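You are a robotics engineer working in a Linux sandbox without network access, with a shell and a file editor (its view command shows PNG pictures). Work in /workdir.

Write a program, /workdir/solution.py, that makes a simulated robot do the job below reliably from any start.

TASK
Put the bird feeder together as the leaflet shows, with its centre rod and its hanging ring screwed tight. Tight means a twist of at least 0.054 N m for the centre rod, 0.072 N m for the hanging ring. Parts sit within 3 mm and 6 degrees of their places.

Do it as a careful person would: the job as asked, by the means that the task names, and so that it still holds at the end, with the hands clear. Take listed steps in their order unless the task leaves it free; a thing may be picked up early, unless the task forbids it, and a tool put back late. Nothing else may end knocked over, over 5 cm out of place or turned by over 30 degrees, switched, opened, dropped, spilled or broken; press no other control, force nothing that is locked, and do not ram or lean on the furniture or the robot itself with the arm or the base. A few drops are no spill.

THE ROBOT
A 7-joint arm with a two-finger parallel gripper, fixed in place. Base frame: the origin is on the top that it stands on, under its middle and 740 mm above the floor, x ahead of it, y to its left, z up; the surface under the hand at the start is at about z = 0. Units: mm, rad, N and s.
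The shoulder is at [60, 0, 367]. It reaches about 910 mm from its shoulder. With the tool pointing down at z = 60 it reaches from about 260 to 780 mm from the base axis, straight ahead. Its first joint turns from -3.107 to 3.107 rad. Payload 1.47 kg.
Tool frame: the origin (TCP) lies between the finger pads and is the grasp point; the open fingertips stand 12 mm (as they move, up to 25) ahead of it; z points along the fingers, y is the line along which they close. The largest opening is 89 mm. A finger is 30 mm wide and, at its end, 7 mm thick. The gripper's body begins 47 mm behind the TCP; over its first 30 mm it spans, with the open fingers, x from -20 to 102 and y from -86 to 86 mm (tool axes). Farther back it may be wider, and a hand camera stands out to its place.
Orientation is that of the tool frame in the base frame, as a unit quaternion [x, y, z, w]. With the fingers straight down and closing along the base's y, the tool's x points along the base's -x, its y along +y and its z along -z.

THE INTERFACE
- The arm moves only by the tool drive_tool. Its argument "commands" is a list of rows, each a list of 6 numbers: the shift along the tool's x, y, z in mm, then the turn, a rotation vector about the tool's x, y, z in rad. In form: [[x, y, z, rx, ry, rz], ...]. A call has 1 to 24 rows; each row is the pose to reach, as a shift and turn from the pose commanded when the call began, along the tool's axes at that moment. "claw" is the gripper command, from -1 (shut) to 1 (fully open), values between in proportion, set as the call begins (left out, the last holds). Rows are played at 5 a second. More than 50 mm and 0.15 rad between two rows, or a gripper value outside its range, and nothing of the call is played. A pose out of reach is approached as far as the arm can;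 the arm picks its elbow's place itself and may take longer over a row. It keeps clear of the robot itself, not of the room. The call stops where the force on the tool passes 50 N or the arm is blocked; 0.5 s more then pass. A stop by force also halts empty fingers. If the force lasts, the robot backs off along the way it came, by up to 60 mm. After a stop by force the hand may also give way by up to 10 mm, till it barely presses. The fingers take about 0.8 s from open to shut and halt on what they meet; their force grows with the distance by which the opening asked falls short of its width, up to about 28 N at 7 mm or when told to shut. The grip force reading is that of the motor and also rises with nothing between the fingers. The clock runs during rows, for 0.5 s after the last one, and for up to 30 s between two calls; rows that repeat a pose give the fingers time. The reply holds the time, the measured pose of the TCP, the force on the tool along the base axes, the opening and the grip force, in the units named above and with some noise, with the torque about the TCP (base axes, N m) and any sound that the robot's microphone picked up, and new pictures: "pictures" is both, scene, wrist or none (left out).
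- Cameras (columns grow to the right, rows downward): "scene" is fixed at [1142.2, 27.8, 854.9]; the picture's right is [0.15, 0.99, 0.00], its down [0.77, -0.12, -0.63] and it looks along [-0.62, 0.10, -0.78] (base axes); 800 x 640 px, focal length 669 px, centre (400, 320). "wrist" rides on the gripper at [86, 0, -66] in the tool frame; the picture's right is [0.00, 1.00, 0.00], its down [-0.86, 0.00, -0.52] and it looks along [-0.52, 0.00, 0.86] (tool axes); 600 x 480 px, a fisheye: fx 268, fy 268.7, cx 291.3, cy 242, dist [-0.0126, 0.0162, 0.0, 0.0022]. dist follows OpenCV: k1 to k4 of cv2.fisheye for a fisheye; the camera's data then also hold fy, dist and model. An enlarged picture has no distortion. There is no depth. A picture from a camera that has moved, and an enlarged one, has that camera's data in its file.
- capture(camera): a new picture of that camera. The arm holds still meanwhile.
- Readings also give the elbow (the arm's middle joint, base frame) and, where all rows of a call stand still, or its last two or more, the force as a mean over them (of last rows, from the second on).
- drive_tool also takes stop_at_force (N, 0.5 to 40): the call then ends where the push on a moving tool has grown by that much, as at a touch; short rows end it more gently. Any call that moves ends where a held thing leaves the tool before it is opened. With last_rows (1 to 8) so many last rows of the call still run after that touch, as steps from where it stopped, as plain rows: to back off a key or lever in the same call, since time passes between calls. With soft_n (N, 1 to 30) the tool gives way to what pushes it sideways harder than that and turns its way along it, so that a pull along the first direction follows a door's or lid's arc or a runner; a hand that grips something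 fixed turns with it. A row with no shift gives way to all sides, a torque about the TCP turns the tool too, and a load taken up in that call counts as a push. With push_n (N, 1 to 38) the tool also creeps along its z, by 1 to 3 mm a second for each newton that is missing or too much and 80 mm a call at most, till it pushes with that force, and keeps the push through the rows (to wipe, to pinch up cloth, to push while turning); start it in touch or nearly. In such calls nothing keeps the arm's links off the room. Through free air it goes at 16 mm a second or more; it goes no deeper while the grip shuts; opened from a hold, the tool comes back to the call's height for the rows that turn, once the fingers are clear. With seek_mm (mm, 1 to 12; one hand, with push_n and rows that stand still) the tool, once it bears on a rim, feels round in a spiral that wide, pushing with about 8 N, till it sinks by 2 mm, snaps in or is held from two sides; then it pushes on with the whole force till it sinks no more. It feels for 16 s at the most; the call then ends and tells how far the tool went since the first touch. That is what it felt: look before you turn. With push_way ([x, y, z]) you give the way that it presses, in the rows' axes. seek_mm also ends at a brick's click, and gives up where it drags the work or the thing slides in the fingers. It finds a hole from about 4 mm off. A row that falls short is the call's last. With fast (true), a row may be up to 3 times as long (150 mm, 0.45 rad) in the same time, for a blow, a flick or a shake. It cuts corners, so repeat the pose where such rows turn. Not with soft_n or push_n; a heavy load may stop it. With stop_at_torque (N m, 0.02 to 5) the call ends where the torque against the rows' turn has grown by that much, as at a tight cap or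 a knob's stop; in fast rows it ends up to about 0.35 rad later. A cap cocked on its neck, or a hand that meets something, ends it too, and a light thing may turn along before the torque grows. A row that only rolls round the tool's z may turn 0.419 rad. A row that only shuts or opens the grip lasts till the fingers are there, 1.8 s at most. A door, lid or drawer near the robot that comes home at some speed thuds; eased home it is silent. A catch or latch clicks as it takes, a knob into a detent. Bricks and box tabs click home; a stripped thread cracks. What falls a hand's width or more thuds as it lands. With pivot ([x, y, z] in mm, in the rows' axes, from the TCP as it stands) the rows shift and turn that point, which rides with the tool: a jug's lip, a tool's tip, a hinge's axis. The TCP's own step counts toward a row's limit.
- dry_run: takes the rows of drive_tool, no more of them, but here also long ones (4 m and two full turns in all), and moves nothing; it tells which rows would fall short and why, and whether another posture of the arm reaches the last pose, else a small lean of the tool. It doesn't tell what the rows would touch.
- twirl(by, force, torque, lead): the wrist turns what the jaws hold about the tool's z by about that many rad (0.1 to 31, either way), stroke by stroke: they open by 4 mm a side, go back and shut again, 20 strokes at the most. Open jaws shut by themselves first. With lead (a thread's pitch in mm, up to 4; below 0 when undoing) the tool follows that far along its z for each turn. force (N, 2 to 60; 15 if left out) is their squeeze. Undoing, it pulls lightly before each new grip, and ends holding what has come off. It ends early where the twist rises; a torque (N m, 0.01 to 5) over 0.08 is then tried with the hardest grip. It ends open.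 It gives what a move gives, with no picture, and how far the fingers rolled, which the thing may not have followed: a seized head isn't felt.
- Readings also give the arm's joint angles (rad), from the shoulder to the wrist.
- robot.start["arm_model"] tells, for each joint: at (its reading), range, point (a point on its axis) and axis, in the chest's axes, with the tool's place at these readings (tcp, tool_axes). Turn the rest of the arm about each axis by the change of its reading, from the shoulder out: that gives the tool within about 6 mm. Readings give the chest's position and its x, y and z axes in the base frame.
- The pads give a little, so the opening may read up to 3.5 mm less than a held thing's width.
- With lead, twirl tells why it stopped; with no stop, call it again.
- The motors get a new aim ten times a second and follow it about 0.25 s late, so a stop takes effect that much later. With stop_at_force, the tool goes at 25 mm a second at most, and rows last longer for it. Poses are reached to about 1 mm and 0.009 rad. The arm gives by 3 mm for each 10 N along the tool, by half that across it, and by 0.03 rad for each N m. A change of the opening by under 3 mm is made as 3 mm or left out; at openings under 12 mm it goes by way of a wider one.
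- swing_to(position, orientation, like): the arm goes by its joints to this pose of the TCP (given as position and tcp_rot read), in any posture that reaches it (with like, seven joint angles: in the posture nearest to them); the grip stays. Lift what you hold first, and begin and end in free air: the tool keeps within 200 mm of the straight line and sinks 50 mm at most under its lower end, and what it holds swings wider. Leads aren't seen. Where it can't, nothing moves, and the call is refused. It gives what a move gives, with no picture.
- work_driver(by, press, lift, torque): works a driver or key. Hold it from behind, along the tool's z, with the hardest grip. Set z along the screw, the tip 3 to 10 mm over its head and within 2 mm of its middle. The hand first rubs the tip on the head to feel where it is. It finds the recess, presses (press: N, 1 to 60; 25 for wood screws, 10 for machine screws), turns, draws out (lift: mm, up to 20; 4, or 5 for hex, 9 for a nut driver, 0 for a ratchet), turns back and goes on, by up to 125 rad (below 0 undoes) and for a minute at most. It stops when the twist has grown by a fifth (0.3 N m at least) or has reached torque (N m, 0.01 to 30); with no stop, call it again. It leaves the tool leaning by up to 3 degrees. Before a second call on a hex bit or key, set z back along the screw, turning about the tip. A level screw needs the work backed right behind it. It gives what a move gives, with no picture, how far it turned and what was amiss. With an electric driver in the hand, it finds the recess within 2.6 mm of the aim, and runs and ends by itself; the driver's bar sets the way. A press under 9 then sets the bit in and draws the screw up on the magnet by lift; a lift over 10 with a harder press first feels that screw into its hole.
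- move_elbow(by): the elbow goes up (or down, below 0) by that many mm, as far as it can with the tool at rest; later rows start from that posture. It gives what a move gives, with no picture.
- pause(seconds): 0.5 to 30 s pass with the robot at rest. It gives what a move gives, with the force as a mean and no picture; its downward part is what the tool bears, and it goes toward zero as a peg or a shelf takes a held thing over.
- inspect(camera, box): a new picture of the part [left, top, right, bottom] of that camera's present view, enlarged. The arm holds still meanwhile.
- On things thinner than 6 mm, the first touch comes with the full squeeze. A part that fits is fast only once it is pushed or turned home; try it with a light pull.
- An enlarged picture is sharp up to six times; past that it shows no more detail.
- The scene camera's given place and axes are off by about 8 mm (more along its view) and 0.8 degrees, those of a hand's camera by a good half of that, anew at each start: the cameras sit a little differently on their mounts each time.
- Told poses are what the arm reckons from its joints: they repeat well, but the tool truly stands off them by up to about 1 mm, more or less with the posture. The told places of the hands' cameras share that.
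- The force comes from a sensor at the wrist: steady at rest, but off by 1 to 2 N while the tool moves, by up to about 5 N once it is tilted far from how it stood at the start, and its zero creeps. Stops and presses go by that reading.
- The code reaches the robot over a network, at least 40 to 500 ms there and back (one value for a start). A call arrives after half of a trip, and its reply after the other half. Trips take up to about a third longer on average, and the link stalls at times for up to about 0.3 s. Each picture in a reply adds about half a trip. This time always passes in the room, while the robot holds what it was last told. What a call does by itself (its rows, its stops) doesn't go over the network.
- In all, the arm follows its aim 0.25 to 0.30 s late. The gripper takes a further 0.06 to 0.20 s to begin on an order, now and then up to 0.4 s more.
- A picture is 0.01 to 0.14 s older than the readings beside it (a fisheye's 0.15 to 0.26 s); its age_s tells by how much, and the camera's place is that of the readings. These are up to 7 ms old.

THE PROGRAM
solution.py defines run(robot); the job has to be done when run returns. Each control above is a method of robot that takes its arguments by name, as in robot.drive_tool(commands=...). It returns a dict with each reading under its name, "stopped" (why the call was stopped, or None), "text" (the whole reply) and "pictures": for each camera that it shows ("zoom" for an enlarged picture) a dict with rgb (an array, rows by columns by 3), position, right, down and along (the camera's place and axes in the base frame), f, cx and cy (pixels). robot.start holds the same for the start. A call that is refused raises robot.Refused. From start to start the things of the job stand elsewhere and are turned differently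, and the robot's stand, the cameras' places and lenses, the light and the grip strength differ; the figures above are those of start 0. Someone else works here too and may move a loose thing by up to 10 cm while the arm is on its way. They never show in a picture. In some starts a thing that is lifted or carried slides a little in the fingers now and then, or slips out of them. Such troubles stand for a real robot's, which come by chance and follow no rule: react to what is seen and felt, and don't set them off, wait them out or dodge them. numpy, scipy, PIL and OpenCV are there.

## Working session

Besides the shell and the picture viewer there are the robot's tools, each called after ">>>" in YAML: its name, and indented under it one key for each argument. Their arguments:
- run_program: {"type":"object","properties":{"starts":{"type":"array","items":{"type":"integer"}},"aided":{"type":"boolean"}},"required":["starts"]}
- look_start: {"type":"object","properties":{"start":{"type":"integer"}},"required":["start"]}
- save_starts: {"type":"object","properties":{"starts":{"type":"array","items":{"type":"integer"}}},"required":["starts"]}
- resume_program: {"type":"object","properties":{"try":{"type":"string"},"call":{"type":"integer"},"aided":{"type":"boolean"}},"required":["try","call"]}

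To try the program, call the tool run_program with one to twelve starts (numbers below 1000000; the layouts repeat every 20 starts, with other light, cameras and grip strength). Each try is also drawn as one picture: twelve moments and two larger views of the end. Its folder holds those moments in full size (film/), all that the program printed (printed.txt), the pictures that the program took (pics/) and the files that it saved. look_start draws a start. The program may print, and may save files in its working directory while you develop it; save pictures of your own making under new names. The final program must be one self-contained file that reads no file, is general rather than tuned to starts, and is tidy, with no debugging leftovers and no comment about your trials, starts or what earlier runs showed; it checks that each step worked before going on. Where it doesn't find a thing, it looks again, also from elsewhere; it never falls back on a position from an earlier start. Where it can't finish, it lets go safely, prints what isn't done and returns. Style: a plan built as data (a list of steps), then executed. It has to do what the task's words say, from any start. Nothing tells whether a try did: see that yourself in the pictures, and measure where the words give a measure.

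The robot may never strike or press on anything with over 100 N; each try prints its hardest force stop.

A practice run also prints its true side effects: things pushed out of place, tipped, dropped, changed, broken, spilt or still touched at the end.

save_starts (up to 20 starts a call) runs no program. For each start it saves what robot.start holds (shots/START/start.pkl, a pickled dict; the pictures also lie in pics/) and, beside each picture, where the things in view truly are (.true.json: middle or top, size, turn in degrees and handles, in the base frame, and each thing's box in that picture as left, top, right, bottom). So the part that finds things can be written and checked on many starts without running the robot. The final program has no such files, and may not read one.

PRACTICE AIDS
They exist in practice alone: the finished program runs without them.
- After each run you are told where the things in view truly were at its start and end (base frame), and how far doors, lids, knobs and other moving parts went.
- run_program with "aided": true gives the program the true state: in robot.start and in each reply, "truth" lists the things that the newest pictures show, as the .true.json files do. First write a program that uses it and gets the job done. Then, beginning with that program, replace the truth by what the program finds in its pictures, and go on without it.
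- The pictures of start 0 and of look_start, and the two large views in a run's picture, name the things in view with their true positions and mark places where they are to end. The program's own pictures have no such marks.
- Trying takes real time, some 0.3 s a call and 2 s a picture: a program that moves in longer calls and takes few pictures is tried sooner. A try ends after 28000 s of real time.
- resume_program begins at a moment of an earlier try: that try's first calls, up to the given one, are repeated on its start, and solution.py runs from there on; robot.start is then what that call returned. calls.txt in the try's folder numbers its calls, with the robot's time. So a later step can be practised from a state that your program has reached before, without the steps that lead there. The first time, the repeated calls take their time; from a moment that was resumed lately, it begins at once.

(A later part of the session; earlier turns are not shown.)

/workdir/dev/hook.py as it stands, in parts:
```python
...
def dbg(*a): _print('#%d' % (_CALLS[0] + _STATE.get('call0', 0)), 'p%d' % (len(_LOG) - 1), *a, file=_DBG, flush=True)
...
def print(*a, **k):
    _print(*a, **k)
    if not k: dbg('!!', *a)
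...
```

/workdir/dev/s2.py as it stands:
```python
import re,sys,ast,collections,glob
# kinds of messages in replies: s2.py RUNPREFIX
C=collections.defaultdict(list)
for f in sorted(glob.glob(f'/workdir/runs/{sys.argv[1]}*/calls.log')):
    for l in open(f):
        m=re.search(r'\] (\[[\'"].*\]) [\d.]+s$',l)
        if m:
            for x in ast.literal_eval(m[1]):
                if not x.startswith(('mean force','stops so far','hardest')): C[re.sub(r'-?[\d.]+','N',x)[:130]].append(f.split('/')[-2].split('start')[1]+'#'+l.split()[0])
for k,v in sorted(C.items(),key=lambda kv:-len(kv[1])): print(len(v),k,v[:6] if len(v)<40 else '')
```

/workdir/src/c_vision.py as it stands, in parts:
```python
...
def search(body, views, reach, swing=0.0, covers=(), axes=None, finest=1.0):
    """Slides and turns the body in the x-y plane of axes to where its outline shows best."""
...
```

>>> run_program:
  starts: [31,21,23,34,51,41,44,45,49,46,52,58]

```text
start 31: the program ran to its end; ended at 1192 s after 588 calls; force stops 0; side effects: none; picture: runs/025_start31/film.png
truly, at the start (base frame, mm): feeder base middle [558.0, 57.0, 13.0], turned 132.0 degrees; seed cone middle [716.0, -44.0, 21.0], turned 135.0 degrees; grooved post middle [431.0, 255.0, 54.0], turned 135.0 degrees; clear pane middle [160.0, 221.0, 44.0], turned 135.0 degrees; perch middle [258.0, 124.0, 25.0], turned 135.0 degrees; grooved post middle [397.0, 289.0, 54.0], turned 135.0 degrees; clear pane middle [194.0, 255.0, 44.0], turned 135.0 degrees; perch middle [181.0, 140.0, 21.0], turned 137.0 degrees; grooved post middle [363.0, 323.0, 54.0], turned 135.0 degrees; clear pane middle [227.0, 288.0, 44.0], turned 135.0 degrees; perch middle [325.0, 190.0, 25.0], turned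 135.0 degrees; grooved post middle [329.0, 356.0, 54.0], turned 135.0 degrees; clear pane middle [260.0, 321.0, 44.0], turned 135.0 degrees; perch middle [358.0, 224.0, 25.0], turned 135.0 degrees; top frame middle [805.0, -141.0, 16.0], turned 135.0 degrees; copper roof middle [631.0, -171.0, 24.0], turned 135.0 degrees
truly, at the end (base frame, mm): feeder base middle [563.0, 53.0, 13.0], turned 130.0 degrees; grooved post middle [568.0, 109.0, 58.0], turned 130.0 degrees; clear pane middle [594.0, 78.0, 66.0], turned 130.0 degrees; perch middle [627.0, 106.0, 29.0], turned 130.0 degrees; grooved post middle [558.0, -3.0, 58.0], turned 129.0 degrees; perch middle [499.0, 0.0, 29.0], turned -51.0 degrees; clear pane middle [589.0, 22.0, 66.0], turned 40.0 degrees; perch middle [616.0, -11.0, 29.0], turned 40.0 degrees; grooved post middle [619.0, 48.0, 58.0], turned 130.0 degrees; clear pane middle [538.0, 83.0, 66.0], turned 40.0 degrees; perch middle [510.0, 117.0, 29.0], turned -140.0 degrees; top frame middle [563.0, 53.0, 112.0], turned 129.0 degrees; copper roof middle [563.0, 53.0, 136.0], turned 156.0 degrees; rain washer middle [563.0, 53.0, 159.0], turned -136.0 degrees; hanging ring middle [563.0, 53.0, 185.0], turned 85.0 degrees; pane tray middle [292.0, 254.0, 15.0], turned 135.0 degrees
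== survey call 26 real 214
== rod 1 call 99 real 410
== cone call 125 real 496
== post 1 call 144 real 546
== post 2 call 166 real 605
== post 3 call 187 real 656
== post 4 call 208 real 716
== pane 1 call 232 real 791
== pane 2 call 278 real 990
== pane 3 call 302 real 1077
== pane 4 call 326 real 1157
== perch 1 call 348 real 1211
== perch 2 call 375 real 1294
== perch 3 call 401 real 1375
== perch 4 call 422 real 1438
== frame call 445 real 1532
== roof call 469 real 1617
== washer call 489 real 1683
== ring call 579 real 2286
review []
calls 588 pictures 140 real 2349 s cpu 225 s MB 350

start 21: the program ran to its end; ended at 1422 s after 647 calls; force stops 0; side effects: none; picture: runs/025_start21/film.png
truly, at the start (base frame, mm): feeder base middle [578.0, 41.0, 13.0], turned 134.0 degrees; seed cone middle [786.0, -44.0, 21.0], turned 135.0 degrees; grooved post middle [502.0, 255.0, 54.0], turned 135.0 degrees; clear pane middle [231.0, 221.0, 44.0], turned 135.0 degrees; perch middle [329.0, 124.0, 25.0], turned 135.0 degrees; grooved post middle [468.0, 289.0, 54.0], turned 135.0 degrees; clear pane middle [264.0, 255.0, 44.0], turned 135.0 degrees; perch middle [362.0, 157.0, 25.0], turned 135.0 degrees; grooved post middle [404.0, 293.0, 18.0], turned 135.0 degrees; clear pane middle [298.0, 288.0, 44.0], turned 135.0 degrees; perch middle [448.0, 367.0, 13.0], turned -51.0 degrees; grooved post middle [400.0, 356.0, 54.0], turned 135.0 degrees; clear pane middle [331.0, 321.0, 44.0], turned 135.0 degrees; perch middle [428.0, 224.0, 25.0], turned 135.0 degrees; top frame middle [876.0, -141.0, 16.0], turned 135.0 degrees; copper roof middle [701.0, -171.0, 24.0], turned 135.0 degrees
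truly, at the end (base frame, mm): feeder base middle [578.0, 41.0, 13.0], turned 134.0 degrees; grooved post middle [579.0, 98.0, 58.0], turned 134.0 degrees; perch middle [636.0, -18.0, 29.0], turned 44.0 degrees; grooved post middle [577.0, -15.0, 58.0], turned 44.0 degrees; clear pane middle [606.0, 13.0, 66.0], turned 44.0 degrees; perch middle [518.0, -16.0, 29.0], turned -46.0 degrees; grooved post middle [635.0, 40.0, 58.0], turned -136.0 degrees; clear pane middle [607.0, 70.0, 66.0], turned -46.0 degrees; perch middle [638.0, 99.0, 29.0], turned -46.0 degrees; clear pane middle [551.0, 71.0, 66.0], turned 44.0 degrees; perch middle [521.0, 102.0, 29.0], turned -136.0 degrees; copper roof middle [578.0, 42.0, 136.0], turned 157.0 degrees; rain washer middle [578.0, 42.0, 159.0], turned -171.0 degrees; hanging ring middle [578.0, 41.0, 185.0], turned 159.0 degrees; pane tray middle [360.0, 252.0, 15.0], turned 136.0 degrees; feeder leaflet middle [413.0, -201.0, 133.0], turned 130.0 degrees
== survey call 26 real 430
== rod 1 call 96 real 619
== cone call 132 real 733
== post 1 call 152 real 786
== post 2 call 172 real 843
post 3: no grip is in reach
== post 3 call 208 real 964
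== post 4 call 261 real 1136
== pane 1 call 286 real 1224
== pane 2 call 310 real 1331
== pane 3 call 333 real 1442
== pane 4 call 358 real 1553
== perch 1 call 380 real 1620
== perch 2 call 401 real 1682
== perch 3 call 429 real 1767
== perch 4 call 485 real 1944
== frame call 508 real 2035
== roof call 530 real 2119
== washer call 550 real 2180
== ring call 638 real 2945
review []
calls 647 pictures 154 real 2969 s cpu 405 s MB 347

start 23: the program ran to its end; ended at 1080 s after 567 calls; force stops 0; side effects: none; picture: runs/025_start23/film.png
truly, at the start (base frame, mm): feeder base middle [571.0, 108.0, 13.0], turned 132.0 degrees; seed cone middle [801.0, 42.0, 21.0], turned 128.0 degrees; grooved post middle [502.0, 325.0, 54.0], turned 135.0 degrees; clear pane middle [231.0, 292.0, 44.0], turned 135.0 degrees; perch middle [329.0, 195.0, 25.0], turned 135.0 degrees; grooved post middle [468.0, 359.0, 54.0], turned 135.0 degrees; clear pane middle [264.0, 325.0, 44.0], turned 135.0 degrees; perch middle [362.0, 228.0, 25.0], turned 135.0 degrees; grooved post middle [434.0, 393.0, 54.0], turned 135.0 degrees; clear pane middle [298.0, 359.0, 44.0], turned 135.0 degrees; perch middle [395.0, 261.0, 25.0], turned 135.0 degrees; grooved post middle [400.0, 427.0, 54.0], turned 135.0 degrees; clear pane middle [331.0, 392.0, 44.0], turned 135.0 degrees; perch middle [428.0, 294.0, 25.0], turned 135.0 degrees; top frame middle [878.0, -65.0, 16.0], turned 128.0 degrees; copper roof middle [701.0, -74.0, 24.0], turned 128.0 degrees
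truly, at the end (base frame, mm): feeder base middle [571.0, 107.0, 13.0], turned 132.0 degrees; grooved post middle [574.0, 164.0, 58.0], turned 133.0 degrees; clear pane middle [600.0, 134.0, 66.0], turned -47.0 degrees; perch middle [632.0, 163.0, 29.0], turned 132.0 degrees; perch middle [510.0, 51.0, 29.0], turned -48.0 degrees; grooved post middle [514.0, 110.0, 58.0], turned 132.0 degrees; perch middle [627.0, 46.0, 29.0], turned 42.0 degrees; grooved post middle [628.0, 105.0, 58.0], turned 132.0 degrees; clear pane middle [544.0, 137.0, 66.0], turned 42.0 degrees; perch middle [515.0, 169.0, 29.0], turned -138.0 degrees; top frame middle [571.0, 107.0, 112.0], turned 42.0 degrees; copper roof middle [571.0, 107.0, 136.0], turned 147.0 degrees; rain washer middle [571.0, 107.0, 159.0], turned 145.0 degrees; hanging ring middle [571.0, 107.0, 185.0], turned 171.0 degrees; pane tray middle [362.0, 324.0, 15.0], turned 135.0 degrees; feeder leaflet middle [453.0, -161.0, 133.0], turned 144.0 degrees
== survey call 27 real 157
== rod 1 call 100 real 353
== cone call 126 real 441
== post 1 call 146 real 490
== post 2 call 166 real 549
== post 3 call 188 real 602
== post 4 call 208 real 654
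== pane 1 call 233 real 740
== pane 2 call 256 real 815
== pane 3 call 280 real 903
== pane 4 call 306 real 985
== perch 1 call 328 real 1048
== perch 2 call 349 real 1106
== perch 3 call 371 real 1163
== perch 4 call 394 real 1224
== frame call 423 real 1338
== roof call 448 real 1412
== washer call 468 real 1475
== ring call 558 real 2009
review []
calls 567 pictures 136 real 2031 s cpu 205 s MB 346

start 34: the program ran to its end; ended at 1329 s after 588 calls; force stops 0; side effects: none; picture: runs/025_start34/film.png
truly, at the start (base frame, mm): feeder base middle [546.0, 98.0, 13.0], turned 135.0 degrees; seed cone middle [802.0, 43.0, 21.0], turned 127.0 degrees; grooved post middle [502.0, 325.0, 54.0], turned 135.0 degrees; clear pane middle [231.0, 292.0, 44.0], turned 135.0 degrees; perch middle [311.0, 280.0, 25.0], turned -137.0 degrees; grooved post middle [468.0, 359.0, 54.0], turned 135.0 degrees; clear pane middle [264.0, 325.0, 44.0], turned 135.0 degrees; perch middle [276.0, 182.0, 21.0], turned 126.0 degrees; grooved post middle [434.0, 393.0, 54.0], turned 135.0 degrees; clear pane middle [298.0, 359.0, 44.0], turned 135.0 degrees; perch middle [484.0, 400.0, 25.0], turned 137.0 degrees; grooved post middle [400.0, 427.0, 54.0], turned 135.0 degrees; clear pane middle [331.0, 392.0, 44.0], turned 135.0 degrees; perch middle [429.0, 294.0, 25.0], turned 135.0 degrees; top frame middle [877.0, -66.0, 16.0], turned 127.0 degrees; copper roof middle [700.0, -72.0, 24.0], turned 127.0 degrees
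truly, at the end (base frame, mm): feeder base middle [546.0, 97.0, 13.0], turned 135.0 degrees; grooved post middle [546.0, 153.0, 58.0], turned 134.0 degrees; clear pane middle [575.0, 125.0, 66.0], turned -45.0 degrees; perch middle [605.0, 155.0, 29.0], turned 135.0 degrees; grooved post middle [546.0, 40.0, 58.0], turned 134.0 degrees; perch middle [487.0, 39.0, 29.0], turned -45.0 degrees; grooved post middle [489.0, 98.0, 58.0], turned 134.0 degrees; clear pane middle [574.0, 69.0, 66.0], turned 44.0 degrees; perch middle [605.0, 38.0, 29.0], turned 45.0 degrees; grooved post middle [603.0, 96.0, 58.0], turned 135.0 degrees; clear pane middle [518.0, 126.0, 66.0], turned 45.0 degrees; perch middle [488.0, 156.0, 29.0], turned -136.0 degrees; top frame middle [546.0, 97.0, 112.0], turned 44.0 degrees; copper roof middle [546.0, 97.0, 136.0], turned 145.0 degrees; rain washer middle [546.0, 97.0, 159.0], turned 130.0 degrees; hanging ring middle [546.0, 97.0, 185.0], turned 79.0 degrees
== survey call 26 real 253
== rod 1 call 96 real 437
== cone call 122 real 525
== post 1 call 142 real 577
== post 2 call 162 real 633
== post 3 call 184 real 693
== post 4 call 204 real 752
== pane 1 call 229 real 832
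== pane 2 call 253 real 931
== pane 3 call 277 real 1039
== pane 4 call 302 real 1135
== perch 1 call 328 real 1199
perch 2: the part is not where it was seen
== perch 2 call 376 real 1444
== perch 3 call 400 real 1522
== perch 4 call 421 real 1598
== frame call 444 real 1687
== roof call 468 real 1769
== washer call 488 real 1831
== ring call 578 real 2510
review []
calls 587 pictures 142 real 2535 s cpu 273 s MB 355

start 51: the program ran to its end; ended at 1114 s after 586 calls; force stops 0; side effects: none; picture: runs/025_start51/film.png
truly, at the start (base frame, mm): feeder base middle [558.0, 57.0, 13.0], turned 132.0 degrees; seed cone middle [716.0, -44.0, 21.0], turned 135.0 degrees; grooved post middle [431.0, 255.0, 54.0], turned 135.0 degrees; clear pane middle [160.0, 221.0, 44.0], turned 135.0 degrees; perch middle [258.0, 124.0, 25.0], turned 135.0 degrees; grooved post middle [397.0, 289.0, 54.0], turned 135.0 degrees; clear pane middle [194.0, 255.0, 44.0], turned 135.0 degrees; perch middle [181.0, 140.0, 21.0], turned 137.0 degrees; grooved post middle [363.0, 323.0, 54.0], turned 135.0 degrees; clear pane middle [227.0, 288.0, 44.0], turned 135.0 degrees; perch middle [325.0, 190.0, 25.0], turned 135.0 degrees; grooved post middle [329.0, 356.0, 54.0], turned 135.0 degrees; clear pane middle [260.0, 321.0, 44.0], turned 135.0 degrees; perch middle [358.0, 224.0, 25.0], turned 135.0 degrees; top frame middle [805.0, -141.0, 16.0], turned 135.0 degrees; copper roof middle [631.0, -171.0, 24.0], turned 135.0 degrees
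truly, at the end (base frame, mm): feeder base middle [558.0, 57.0, 13.0], turned 132.0 degrees; seed cone middle [558.0, 57.0, 25.0], turned -92.0 degrees; grooved post middle [562.0, 113.0, 58.0], turned 132.0 degrees; clear pane middle [589.0, 83.0, 66.0], turned 132.0 degrees; perch middle [620.0, 112.0, 29.0], turned 132.0 degrees; perch middle [497.0, 1.0, 29.0], turned -48.0 degrees; grooved post middle [502.0, 60.0, 58.0], turned 132.0 degrees; perch middle [613.0, -6.0, 29.0], turned 42.0 degrees; grooved post middle [615.0, 53.0, 58.0], turned 132.0 degrees; clear pane middle [532.0, 87.0, 66.0], turned 42.0 degrees; perch middle [503.0, 119.0, 29.0], turned -138.0 degrees; top frame middle [559.0, 57.0, 112.0], turned 131.0 degrees; copper roof middle [559.0, 57.0, 136.0], turned 162.0 degrees; rain washer middle [559.0, 57.0, 159.0], turned -123.0 degrees; hanging ring middle [558.0, 57.0, 185.0], turned 164.0 degrees; pane tray middle [291.0, 253.0, 15.0], turned 135.0 degrees
== survey call 26 real 220
== rod 1 call 97 real 397
== cone call 122 real 480
== post 1 call 141 real 530
== post 2 call 161 real 579
== post 3 call 182 real 630
== post 4 call 203 real 686
== pane 1 call 227 real 764
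== pane 2 call 251 real 847
== pane 3 call 275 real 929
== pane 4 call 299 real 1034
== perch 1 call 321 real 1083
== perch 2 call 370 real 1213
== perch 3 call 392 real 1282
== perch 4 call 413 real 1347
== frame call 436 real 1424
== roof call 459 real 1508
washer: the fingers did not close on the part
== washer call 488 real 1588
== ring call 577 real 2110
review []
calls 586 pictures 134 real 2130 s cpu 215 s MB 354

start 41: the program ran to its end; ended at 1333 s after 692 calls; force stops 0; side effects: none; picture: runs/025_start41/film.png
truly, at the start (base frame, mm): feeder base middle [578.0, 41.0, 13.0], turned 134.0 degrees; seed cone middle [786.0, -44.0, 21.0], turned 135.0 degrees; grooved post middle [502.0, 255.0, 54.0], turned 135.0 degrees; clear pane middle [231.0, 221.0, 44.0], turned 135.0 degrees; perch middle [329.0, 124.0, 25.0], turned 135.0 degrees; grooved post middle [468.0, 289.0, 54.0], turned 135.0 degrees; clear pane middle [264.0, 255.0, 44.0], turned 135.0 degrees; perch middle [362.0, 157.0, 25.0], turned 135.0 degrees; grooved post middle [405.0, 294.0, 18.0], turned 135.0 degrees; clear pane middle [298.0, 288.0, 44.0], turned 135.0 degrees; perch middle [452.0, 364.0, 14.0], turned -58.0 degrees; grooved post middle [400.0, 356.0, 54.0], turned 135.0 degrees; clear pane middle [331.0, 321.0, 44.0], turned 135.0 degrees; perch middle [428.0, 224.0, 25.0], turned 135.0 degrees; top frame middle [876.0, -141.0, 16.0], turned 135.0 degrees; copper roof middle [701.0, -171.0, 24.0], turned 135.0 degrees
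truly, at the end (base frame, mm): feeder base middle [578.0, 40.0, 13.0], turned 133.0 degrees; grooved post middle [580.0, 96.0, 58.0], turned 133.0 degrees; perch middle [639.0, 97.0, 29.0], turned 133.0 degrees; clear pane middle [607.0, 67.0, 66.0], turned -47.0 degrees; perch middle [517.0, -17.0, 29.0], turned -47.0 degrees; grooved post middle [521.0, 42.0, 58.0], turned 133.0 degrees; clear pane middle [551.0, 69.0, 66.0], turned 43.0 degrees; perch middle [521.0, 101.0, 29.0], turned -137.0 degrees; copper roof middle [578.0, 40.0, 136.0], turned 137.0 degrees; rain washer middle [578.0, 40.0, 159.0], turned 129.0 degrees; hanging ring middle [578.0, 40.0, 185.0], turned 168.0 degrees; pane tray middle [362.0, 253.0, 15.0], turned 135.0 degrees; feeder leaflet middle [413.0, -201.0, 133.0], turned 130.0 degrees
== survey call 26 real 346
== rod 1 call 94 real 526
cone: there is no clear way for the arm
cone: there is no clear way for the arm
== cone call 127 real 641
== post 1 call 147 real 694
== post 2 call 167 real 745
post 3: no grip is in reach
== post 3 call 201 real 867
== post 4 call 254 real 1058
== pane 1 call 279 real 1141
== pane 2 call 303 real 1230
== pane 3 call 326 real 1337
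== pane 4 call 352 real 1439
== perch 1 call 374 real 1495
== perch 2 call 464 real 1718
== perch 3 call 489 real 1786
== perch 4 call 512 real 1837
== frame call 535 real 1926
== roof call 557 real 1990
== washer call 582 real 2069
== ring call 672 real 2711
review []
calls 681 pictures 167 real 2735 s cpu 359 s MB 364

start 44: the program ran to its end; ended at 1121 s after 578 calls; force stops 0; side effects: none; picture: runs/025_start44/film.png
truly, at the start (base frame, mm): feeder base middle [550.0, 34.0, 13.0], turned 132.0 degrees; seed cone middle [716.0, -44.0, 21.0], turned 135.0 degrees; grooved post middle [431.0, 255.0, 54.0], turned 135.0 degrees; clear pane middle [160.0, 221.0, 44.0], turned 135.0 degrees; perch middle [258.0, 124.0, 25.0], turned 135.0 degrees; grooved post middle [397.0, 289.0, 54.0], turned 135.0 degrees; clear pane middle [194.0, 255.0, 44.0], turned 135.0 degrees; perch middle [291.0, 157.0, 25.0], turned 135.0 degrees; grooved post middle [363.0, 323.0, 54.0], turned 135.0 degrees; clear pane middle [227.0, 288.0, 44.0], turned 135.0 degrees; perch middle [237.0, 69.0, 21.0], turned -39.0 degrees; grooved post middle [329.0, 356.0, 54.0], turned 135.0 degrees; clear pane middle [260.0, 321.0, 44.0], turned 135.0 degrees; perch middle [358.0, 224.0, 25.0], turned 135.0 degrees; top frame middle [805.0, -141.0, 16.0], turned 135.0 degrees; copper roof middle [631.0, -171.0, 24.0], turned 135.0 degrees
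truly, at the end (base frame, mm): feeder base middle [551.0, 34.0, 13.0], turned 131.0 degrees; grooved post middle [554.0, 90.0, 58.0], turned 131.0 degrees; clear pane middle [581.0, 61.0, 66.0], turned 131.0 degrees; perch middle [613.0, 89.0, 29.0], turned 131.0 degrees; perch middle [488.0, -21.0, 29.0], turned -48.0 degrees; grooved post middle [494.0, 37.0, 58.0], turned 131.0 degrees; clear pane middle [525.0, 64.0, 66.0], turned 42.0 degrees; perch middle [496.0, 96.0, 29.0], turned -139.0 degrees; top frame middle [550.0, 34.0, 112.0], turned 131.0 degrees; copper roof middle [551.0, 34.0, 136.0], turned 154.0 degrees; rain washer middle [551.0, 34.0, 159.0], turned 92.0 degrees; hanging ring middle [551.0, 34.0, 185.0], turned 160.0 degrees; pane tray middle [291.0, 253.0, 15.0], turned 135.0 degrees; feeder leaflet middle [353.0, -211.0, 133.0], turned 141.0 degrees; roof tray middle [701.0, -157.0, 6.0], turned 135.0 degrees
== survey call 26 real 224
== rod 1 call 99 real 411
== cone call 125 real 492
== post 1 call 144 real 542
== post 2 call 164 real 594
== post 3 call 187 real 651
== post 4 call 207 real 709
== pane 1 call 231 real 783
== pane 2 call 255 real 863
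== pane 3 call 279 real 962
== pane 4 call 304 real 1047
== perch 1 call 326 real 1101
== perch 2 call 348 real 1153
== perch 3 call 372 real 1215
== perch 4 call 393 real 1292
frame: the fingers did not close on the part
frame: the part is not where it was seen
== frame call 435 real 1416
== roof call 459 real 1499
== washer call 479 real 1559
== ring call 567 real 2087
review []
calls 576 pictures 137 real 2107 s cpu 220 s MB 361

start 45: the program ran to its end; ended at 1320 s after 625 calls; force stops 0; side effects: none; picture: runs/025_start45/film.png
truly, at the start (base frame, mm): feeder base middle [426.0, 63.0, 13.0], turned 38.0 degrees; seed cone middle [382.0, -157.0, 21.0], turned 46.0 degrees; grooved post middle [679.0, 134.0, 54.0], turned 45.0 degrees; clear pane middle [646.0, 405.0, 44.0], turned 45.0 degrees; perch middle [569.0, 434.0, 5.0], turned -124.0 degrees; grooved post middle [713.0, 168.0, 54.0], turned 45.0 degrees; clear pane middle [679.0, 372.0, 44.0], turned 45.0 degrees; perch middle [581.0, 274.0, 25.0], turned 45.0 degrees; grooved post middle [747.0, 202.0, 54.0], turned 45.0 degrees; clear pane middle [712.0, 339.0, 44.0], turned 45.0 degrees; perch middle [614.0, 241.0, 25.0], turned 45.0 degrees; grooved post middle [781.0, 236.0, 54.0], turned 45.0 degrees; clear pane middle [745.0, 305.0, 44.0], turned 45.0 degrees; perch middle [648.0, 208.0, 25.0], turned 45.0 degrees; top frame middle [287.0, -249.0, 16.0], turned 46.0 degrees; copper roof middle [254.0, -75.0, 24.0], turned 46.0 degrees
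truly, at the end (base frame, mm): feeder base middle [428.0, 63.0, 13.0], turned 36.0 degrees; grooved post middle [437.0, 119.0, 58.0], turned 36.0 degrees; clear pane middle [461.0, 87.0, 66.0], turned -54.0 degrees; perch middle [495.0, 112.0, 29.0], turned 126.0 degrees; grooved post middle [419.0, 7.0, 58.0], turned 36.0 degrees; perch middle [361.0, 14.0, 29.0], turned -53.0 degrees; grooved post middle [372.0, 72.0, 58.0], turned 36.0 degrees; clear pane middle [452.0, 31.0, 66.0], turned 36.0 degrees; perch middle [477.0, -4.0, 29.0], turned 36.0 degrees; grooved post middle [484.0, 54.0, 58.0], turned 126.0 degrees; clear pane middle [405.0, 96.0, 66.0], turned 36.0 degrees; perch middle [379.0, 130.0, 29.0], turned 36.0 degrees; top frame middle [428.0, 63.0, 112.0], turned 127.0 degrees; copper roof middle [429.0, 63.0, 136.0], turned 73.0 degrees; rain washer middle [428.0, 63.0, 159.0], turned 108.0 degrees; hanging ring middle [428.0, 63.0, 185.0], turned -18.0 degrees
== survey call 26 real 214
== rod 1 call 103 real 421
== cone call 128 real 507
== post 1 call 147 real 559
== post 2 call 166 real 610
== post 3 call 186 real 668
== post 4 call 207 real 731
== pane 1 call 255 real 898
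== pane 2 call 277 real 989
== pane 3 call 300 real 1094
== pane 4 call 324 real 1186
== perch 1 call 345 real 1250
== perch 2 call 366 real 1325
== perch 3 call 386 real 1394
== perch 4 call 459 real 1593
== frame call 482 real 1672
== roof call 505 real 1757
== washer call 527 real 1834
== ring call 616 real 2484
review []
calls 625 pictures 152 real 2509 s cpu 244 s MB 382

start 49: the program ran to its end; ended at 1350 s after 638 calls; force stops 0; side effects: none; picture: runs/025_start49/film.png
truly, at the start (base frame, mm): feeder base middle [419.0, 65.0, 13.0], turned 43.0 degrees; seed cone middle [381.0, -156.0, 21.0], turned 46.0 degrees; grooved post middle [679.0, 134.0, 54.0], turned 45.0 degrees; clear pane middle [646.0, 405.0, 44.0], turned 45.0 degrees; perch middle [548.0, 308.0, 25.0], turned 45.0 degrees; grooved post middle [713.0, 168.0, 54.0], turned 45.0 degrees; clear pane middle [679.0, 372.0, 44.0], turned 45.0 degrees; perch middle [581.0, 274.0, 25.0], turned 45.0 degrees; grooved post middle [747.0, 202.0, 54.0], turned 45.0 degrees; clear pane middle [712.0, 339.0, 44.0], turned 45.0 degrees; perch middle [614.0, 241.0, 25.0], turned 45.0 degrees; grooved post middle [781.0, 236.0, 54.0], turned 45.0 degrees; clear pane middle [745.0, 305.0, 44.0], turned 45.0 degrees; perch middle [648.0, 208.0, 25.0], turned 45.0 degrees; top frame middle [286.0, -248.0, 16.0], turned 46.0 degrees; copper roof middle [252.0, -74.0, 24.0], turned 46.0 degrees
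truly, at the end (base frame, mm): feeder base middle [420.0, 63.0, 13.0], turned 42.0 degrees; grooved post middle [423.0, 120.0, 58.0], turned 42.0 degrees; clear pane middle [449.0, 90.0, 66.0], turned 132.0 degrees; perch middle [482.0, 118.0, 29.0], turned -48.0 degrees; perch middle [359.0, 7.0, 29.0], turned -48.0 degrees; clear pane middle [447.0, 34.0, 66.0], turned 42.0 degrees; perch middle [476.0, 2.0, 29.0], turned 42.0 degrees; grooved post middle [476.0, 60.0, 58.0], turned 132.0 degrees; clear pane middle [393.0, 93.0, 66.0], turned 43.0 degrees; perch middle [364.0, 125.0, 29.0], turned 42.0 degrees; copper roof middle [421.0, 63.0, 136.0], turned 79.0 degrees; rain washer middle [420.0, 63.0, 159.0], turned 124.0 degrees; hanging ring middle [420.0, 63.0, 185.0], turned -24.0 degrees; feeder leaflet middle [279.0, 291.0, 133.0], turned 51.0 degrees; roof tray middle [267.0, -145.0, 6.0], turned 46.0 degrees; pane tray middle [677.0, 275.0, 15.0], turned 45.0 degrees
== survey call 26 real 148
== rod 1 call 99 real 357
== cone call 124 real 444
== post 1 call 144 real 499
== post 2 call 163 real 554
== post 3 call 183 real 613
== post 4 call 204 real 671
== pane 1 call 257 real 872
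== pane 2 call 279 real 970
== pane 3 call 302 real 1080
pane 4: the part does not go in
== pane 4 call 373 real 1424
== perch 1 call 396 real 1495
== perch 2 call 423 real 1584
== perch 3 call 443 real 1658
== perch 4 call 464 real 1720
== frame call 489 real 1802
== roof call 512 real 1881
== washer call 534 real 1949
== ring call 629 real 2637
review []
calls 638 pictures 155 real 2664 s cpu 254 s MB 410

start 46: the program ran to its end; ended at 1187 s after 578 calls; force stops 0; side effects: none; picture: runs/025_start46/film.png
truly, at the start (base frame, mm): feeder base middle [594.0, 37.0, 13.0], turned 132.0 degrees; seed cone middle [786.0, -44.0, 21.0], turned 135.0 degrees; grooved post middle [488.0, 245.0, 54.0], turned 131.0 degrees; clear pane middle [215.0, 232.0, 44.0], turned 131.0 degrees; perch middle [305.0, 128.0, 25.0], turned 131.0 degrees; grooved post middle [457.0, 281.0, 54.0], turned 131.0 degrees; clear pane middle [251.0, 263.0, 44.0], turned 131.0 degrees; perch middle [341.0, 158.0, 25.0], turned 131.0 degrees; grooved post middle [425.0, 318.0, 54.0], turned 131.0 degrees; clear pane middle [287.0, 294.0, 44.0], turned 131.0 degrees; perch middle [376.0, 189.0, 25.0], turned 131.0 degrees; grooved post middle [394.0, 354.0, 54.0], turned 131.0 degrees; clear pane middle [322.0, 324.0, 44.0], turned 131.0 degrees; perch middle [412.0, 219.0, 25.0], turned 131.0 degrees; top frame middle [876.0, -141.0, 16.0], turned 135.0 degrees; copper roof middle [701.0, -171.0, 24.0], turned 135.0 degrees
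truly, at the end (base frame, mm): feeder base middle [593.0, 36.0, 13.0], turned 126.0 degrees; grooved post middle [602.0, 92.0, 58.0], turned 126.0 degrees; clear pane middle [625.0, 60.0, 66.0], turned -54.0 degrees; perch middle [660.0, 85.0, 29.0], turned 126.0 degrees; grooved post middle [584.0, -20.0, 58.0], turned 126.0 degrees; perch middle [526.0, -13.0, 29.0], turned -54.0 degrees; grooved post middle [537.0, 44.0, 58.0], turned 126.0 degrees; clear pane middle [617.0, 4.0, 66.0], turned 37.0 degrees; perch middle [642.0, -31.0, 29.0], turned 36.0 degrees; grooved post middle [649.0, 27.0, 58.0], turned 126.0 degrees; clear pane middle [569.0, 68.0, 66.0], turned 37.0 degrees; perch middle [544.0, 103.0, 29.0], turned -144.0 degrees; copper roof middle [593.0, 36.0, 136.0], turned 164.0 degrees; rain washer middle [593.0, 35.0, 159.0], turned 117.0 degrees; hanging ring middle [593.0, 36.0, 185.0], turned 166.0 degrees; pane tray middle [348.0, 254.0, 15.0], turned 131.0 degrees
== survey call 26 real 175
== rod 1 call 99 real 367
== cone call 127 real 464
== post 1 call 148 real 521
== post 2 call 168 real 572
== post 3 call 189 real 625
== post 4 call 210 real 687
== pane 1 call 234 real 762
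== pane 2 call 258 real 846
== pane 3 call 282 real 947
== pane 4 call 308 real 1047
== perch 1 call 336 real 1113
== perch 2 call 357 real 1167
== perch 3 call 379 real 1234
== perch 4 call 400 real 1300
frame: the part is not where it was seen
== frame call 433 real 1439
== roof call 457 real 1524
== washer call 477 real 1597
== ring call 567 real 2166
review []
calls 576 pictures 136 real 2186 s cpu 211 s MB 363

start 52: the program ran to its end; ended at 1164 s after 601 calls; force stops 0; side effects: none; picture: runs/025_start52/film.png
truly, at the start (base frame, mm): feeder base middle [588.0, 38.0, 13.0], turned 137.0 degrees; seed cone middle [786.0, -38.0, 21.0], turned 129.0 degrees; grooved post middle [502.0, 255.0, 54.0], turned 135.0 degrees; clear pane middle [231.0, 221.0, 44.0], turned 135.0 degrees; perch middle [329.0, 124.0, 25.0], turned 135.0 degrees; grooved post middle [468.0, 289.0, 54.0], turned 135.0 degrees; clear pane middle [264.0, 255.0, 44.0], turned 135.0 degrees; perch middle [362.0, 157.0, 25.0], turned 135.0 degrees; grooved post middle [434.0, 323.0, 54.0], turned 135.0 degrees; clear pane middle [298.0, 288.0, 44.0], turned 135.0 degrees; perch middle [395.0, 190.0, 25.0], turned 135.0 degrees; grooved post middle [400.0, 356.0, 54.0], turned 135.0 degrees; clear pane middle [331.0, 321.0, 44.0], turned 135.0 degrees; perch middle [428.0, 224.0, 25.0], turned 135.0 degrees; top frame middle [865.0, -143.0, 16.0], turned 129.0 degrees; copper roof middle [689.0, -156.0, 24.0], turned 129.0 degrees
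truly, at the end (base frame, mm): feeder base middle [586.0, 39.0, 13.0], turned 138.0 degrees; grooved post middle [583.0, 96.0, 58.0], turned 138.0 degrees; clear pane middle [614.0, 69.0, 66.0], turned -42.0 degrees; perch middle [642.0, 101.0, 29.0], turned 138.0 degrees; grooved post middle [589.0, -17.0, 58.0], turned 48.0 degrees; perch middle [531.0, -23.0, 29.0], turned -42.0 degrees; clear pane middle [616.0, 13.0, 66.0], turned 48.0 degrees; perch middle [648.0, -17.0, 29.0], turned 48.0 degrees; grooved post middle [643.0, 42.0, 58.0], turned 138.0 degrees; clear pane middle [557.0, 66.0, 66.0], turned 48.0 degrees; perch middle [524.0, 94.0, 29.0], turned -132.0 degrees; top frame middle [586.0, 39.0, 112.0], turned 48.0 degrees; copper roof middle [586.0, 39.0, 136.0], turned 147.0 degrees; rain washer middle [586.0, 39.0, 159.0], turned 109.0 degrees; hanging ring middle [586.0, 39.0, 185.0], turned 176.0 degrees; pane tray middle [360.0, 251.0, 15.0], turned 136.0 degrees
== survey call 26 real 233
== rod 1 call 101 real 416
== cone call 127 real 503
== post 1 call 148 real 552
== post 2 call 168 real 601
== post 3 call 190 real 655
== post 4 call 210 real 708
== pane 1 call 255 real 849
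== pane 2 call 279 real 948
== pane 3 call 303 real 1069
== pane 4 call 329 real 1154
== perch 1 call 351 real 1211
== perch 2 call 372 real 1285
== perch 3 call 407 real 1387
== perch 4 call 434 real 1459
== frame call 458 real 1565
== roof call 483 real 1650
== washer call 503 real 1713
== ring call 592 real 2247
review []
calls 601 pictures 136 real 2270 s cpu 229 s MB 330

start 58: the program ran to its end; ended at 1205 s after 561 calls; force stops 0; side effects: none; picture: runs/025_start58/film.png
truly, at the start (base frame, mm): feeder base middle [581.0, 27.0, 13.0], turned 124.0 degrees; seed cone middle [786.0, -44.0, 21.0], turned 135.0 degrees; grooved post middle [502.0, 255.0, 54.0], turned 135.0 degrees; clear pane middle [231.0, 221.0, 44.0], turned 135.0 degrees; perch middle [329.0, 124.0, 25.0], turned 135.0 degrees; grooved post middle [468.0, 289.0, 54.0], turned 135.0 degrees; clear pane middle [264.0, 255.0, 44.0], turned 135.0 degrees; perch middle [230.0, 152.0, 21.0], turned -56.0 degrees; grooved post middle [434.0, 323.0, 54.0], turned 135.0 degrees; clear pane middle [298.0, 288.0, 44.0], turned 135.0 degrees; perch middle [395.0, 190.0, 25.0], turned 135.0 degrees; grooved post middle [400.0, 356.0, 54.0], turned 135.0 degrees; clear pane middle [331.0, 321.0, 44.0], turned 135.0 degrees; perch middle [428.0, 224.0, 25.0], turned 135.0 degrees; top frame middle [876.0, -141.0, 16.0], turned 135.0 degrees; copper roof middle [701.0, -171.0, 24.0], turned 135.0 degrees
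truly, at the end (base frame, mm): feeder base middle [580.0, 26.0, 13.0], turned 123.0 degrees; grooved post middle [592.0, 81.0, 58.0], turned 123.0 degrees; clear pane middle [614.0, 48.0, 66.0], turned -57.0 degrees; perch middle [650.0, 71.0, 29.0], turned 123.0 degrees; grooved post middle [568.0, -30.0, 58.0], turned 123.0 degrees; perch middle [510.0, -19.0, 29.0], turned 123.0 degrees; clear pane middle [603.0, -8.0, 66.0], turned 33.0 degrees; perch middle [625.0, -44.0, 29.0], turned 32.0 degrees; grooved post middle [636.0, 14.0, 58.0], turned 123.0 degrees; clear pane middle [559.0, 59.0, 66.0], turned 33.0 degrees; perch middle [535.0, 95.0, 29.0], turned -147.0 degrees; copper roof middle [580.0, 26.0, 136.0], turned 159.0 degrees; rain washer middle [580.0, 26.0, 159.0], turned 104.0 degrees; hanging ring middle [580.0, 26.0, 185.0], turned 151.0 degrees; pane tray middle [363.0, 254.0, 15.0], turned 135.0 degrees; feeder leaflet middle [423.0, -204.0, 133.0], turned 130.0 degrees
== survey call 26 real 234
== rod 1 call 94 real 418
== cone call 120 real 509
== post 1 call 140 real 558
== post 2 call 160 real 612
== post 3 call 182 real 673
== post 4 call 203 real 734
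== pane 1 call 228 real 806
== pane 2 call 252 real 899
== pane 3 call 276 real 999
== pane 4 call 302 real 1093
== perch 1 call 324 real 1147
== perch 2 call 351 real 1236
== perch 3 call 375 real 1321
== perch 4 call 397 real 1387
== frame call 420 real 1492
== roof call 443 real 1574
== washer call 463 real 1639
== ring call 552 real 2224
review []
calls 561 pictures 133 real 2247 s cpu 220 s MB 345
```

```bash
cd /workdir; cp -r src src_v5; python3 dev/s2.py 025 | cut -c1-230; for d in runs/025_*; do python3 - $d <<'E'
import sys,re
cur=None;out=[];n=0
for l in open(sys.argv[1]+'/dbg.log'):
    if ' lower ' in l: n+=1
    m=re.search(r'!! == (\w+ ?\d?) call',l)
    if m: out.append(str(n)); n=0
print(sys.argv[1][5:],' '.join(o.rjust(2) for o in out[1:]))
E
done; for d in runs/025_*; do echo -n "${d:14} "; grep -B1 "tight with" $d/dbg.log | grep -v "^--" | sed 's/^#[0-9]* p[0-9]* //; s/  */ /g; s/\.[0-9]* / /g; s/\.[0-9]*\]/]/' | tr '\n' ' '; echo; done
```

```text
288 stopped in row N: the force on the tool changed by as much as was asked; the commanded pose now lies on the row's line, as far alo 
18 stopped in row N: the torque grew by the amount asked; the commanded pose is now the measured one ['21#86', '21#627', '23#545', '31#566', '34#565', '41#86']
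1 out of reach, approached as far as the arm can: row N ['23#3']
1 stopped in row N: the held thing left the tool; the commanded pose is now the measured one ['31#476']
025_start21  1  7  1  1  2  2  1  1  1  1  1  1  4  3  1  1  1  1
025_start23  1  1  1  1  1  1  1  1  1  1  1  1  1  1  1  1  1  1
025_start31  1  1  1  2  1  1  1  2  1  1  1  4  3  1  1  1  1  1
025_start34  1  1  1  1  1  1  1  1  1  1  3  1  2  1  1  1  1  1
025_start41  1  1  1  1  1  2  1  1  1  1  1  3  1  1  1  1  1  1
025_start44  1  1  1  1  2  1  1  1  1  1  1  1  2  1  1  1  1  1
025_start45  1  1  1  1  1  1  2  1  1  1  1  1  1  4  1  1  1  1
025_start46  1  1  1  1  1  1  1  1  1  1  4  1  1  1  1  1  1  1
025_start49  1  1  1  1  1  1  2  1  1 16  1  4  1  1  1  1  1  1
025_start51  1  1  1  1  1  1  1  1  1  1  1 15  1  1  1  1  1  1
025_start52  2  1  1  1  1  1 11  1  1  1  1  1  3  3  1  1  1  1
025_start58  1  1  1  1  1  1  1  1  1  1  1  4  2  1  1  1  1  1
21 twists [110 70 60 80 110] tight with 0 mm left twists [110 110 100 120 150 150] tight with 0 mm left 
23 twists [20 50 50 80 80 90 60 60] tight with 0 mm left twists [ 60 70 90 100 100 130 120 120] tight with 1 mm left 
31 twists [ 70 30 60 80 80 90 90 -40] tight with 0 mm left twists [ 40 70 100 120 120 150 120 10] tight with 1 mm left 
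34 twists [ 60 50 70 100 100] tight with 0 mm left twists [ 50 70 80 90 110 100 130 160] tight with 1 mm left 
41 twists [ 60 100 100] tight with 0 mm left twists [ 50 70 80 80 110 110 110 130] tight with 0 mm left 
44 twists [ 50 90 110 90 70 60 70 130] tight with 0 mm left twists [100 120 120 120 130 150] tight with 1 mm left 
45 twists [ 40 70 90 90 100 90 70 40] tight with 0 mm left twists [ 70 90 110 120 160 160] tight with 1 mm left 
46 twists [ 80 70 140 20 40 40 70 100] tight with 0 mm left twists [ 30 40 90 100 90 110 140 130] tight with 1 mm left 
49 twists [ 70 40 120 110] tight with 0 mm left twists [ 40 80 90 100 100 130 140] tight with 1 mm left 
51 twists [ 70 30 60 80 100 120] tight with 0 mm left twists [ 30 100 110 100 120 140 150] tight with 1 mm left 
52 twists [ 60 90 80 100 70 80 30 60] tight with 0 mm left twists [ 50 40 100 90 110 130 130] tight with 0 mm left 
58 twists [ 80 100 110] tight with 0 mm left twists [ 70 90 90 100 110 140 150] tight with 0 mm left 
```

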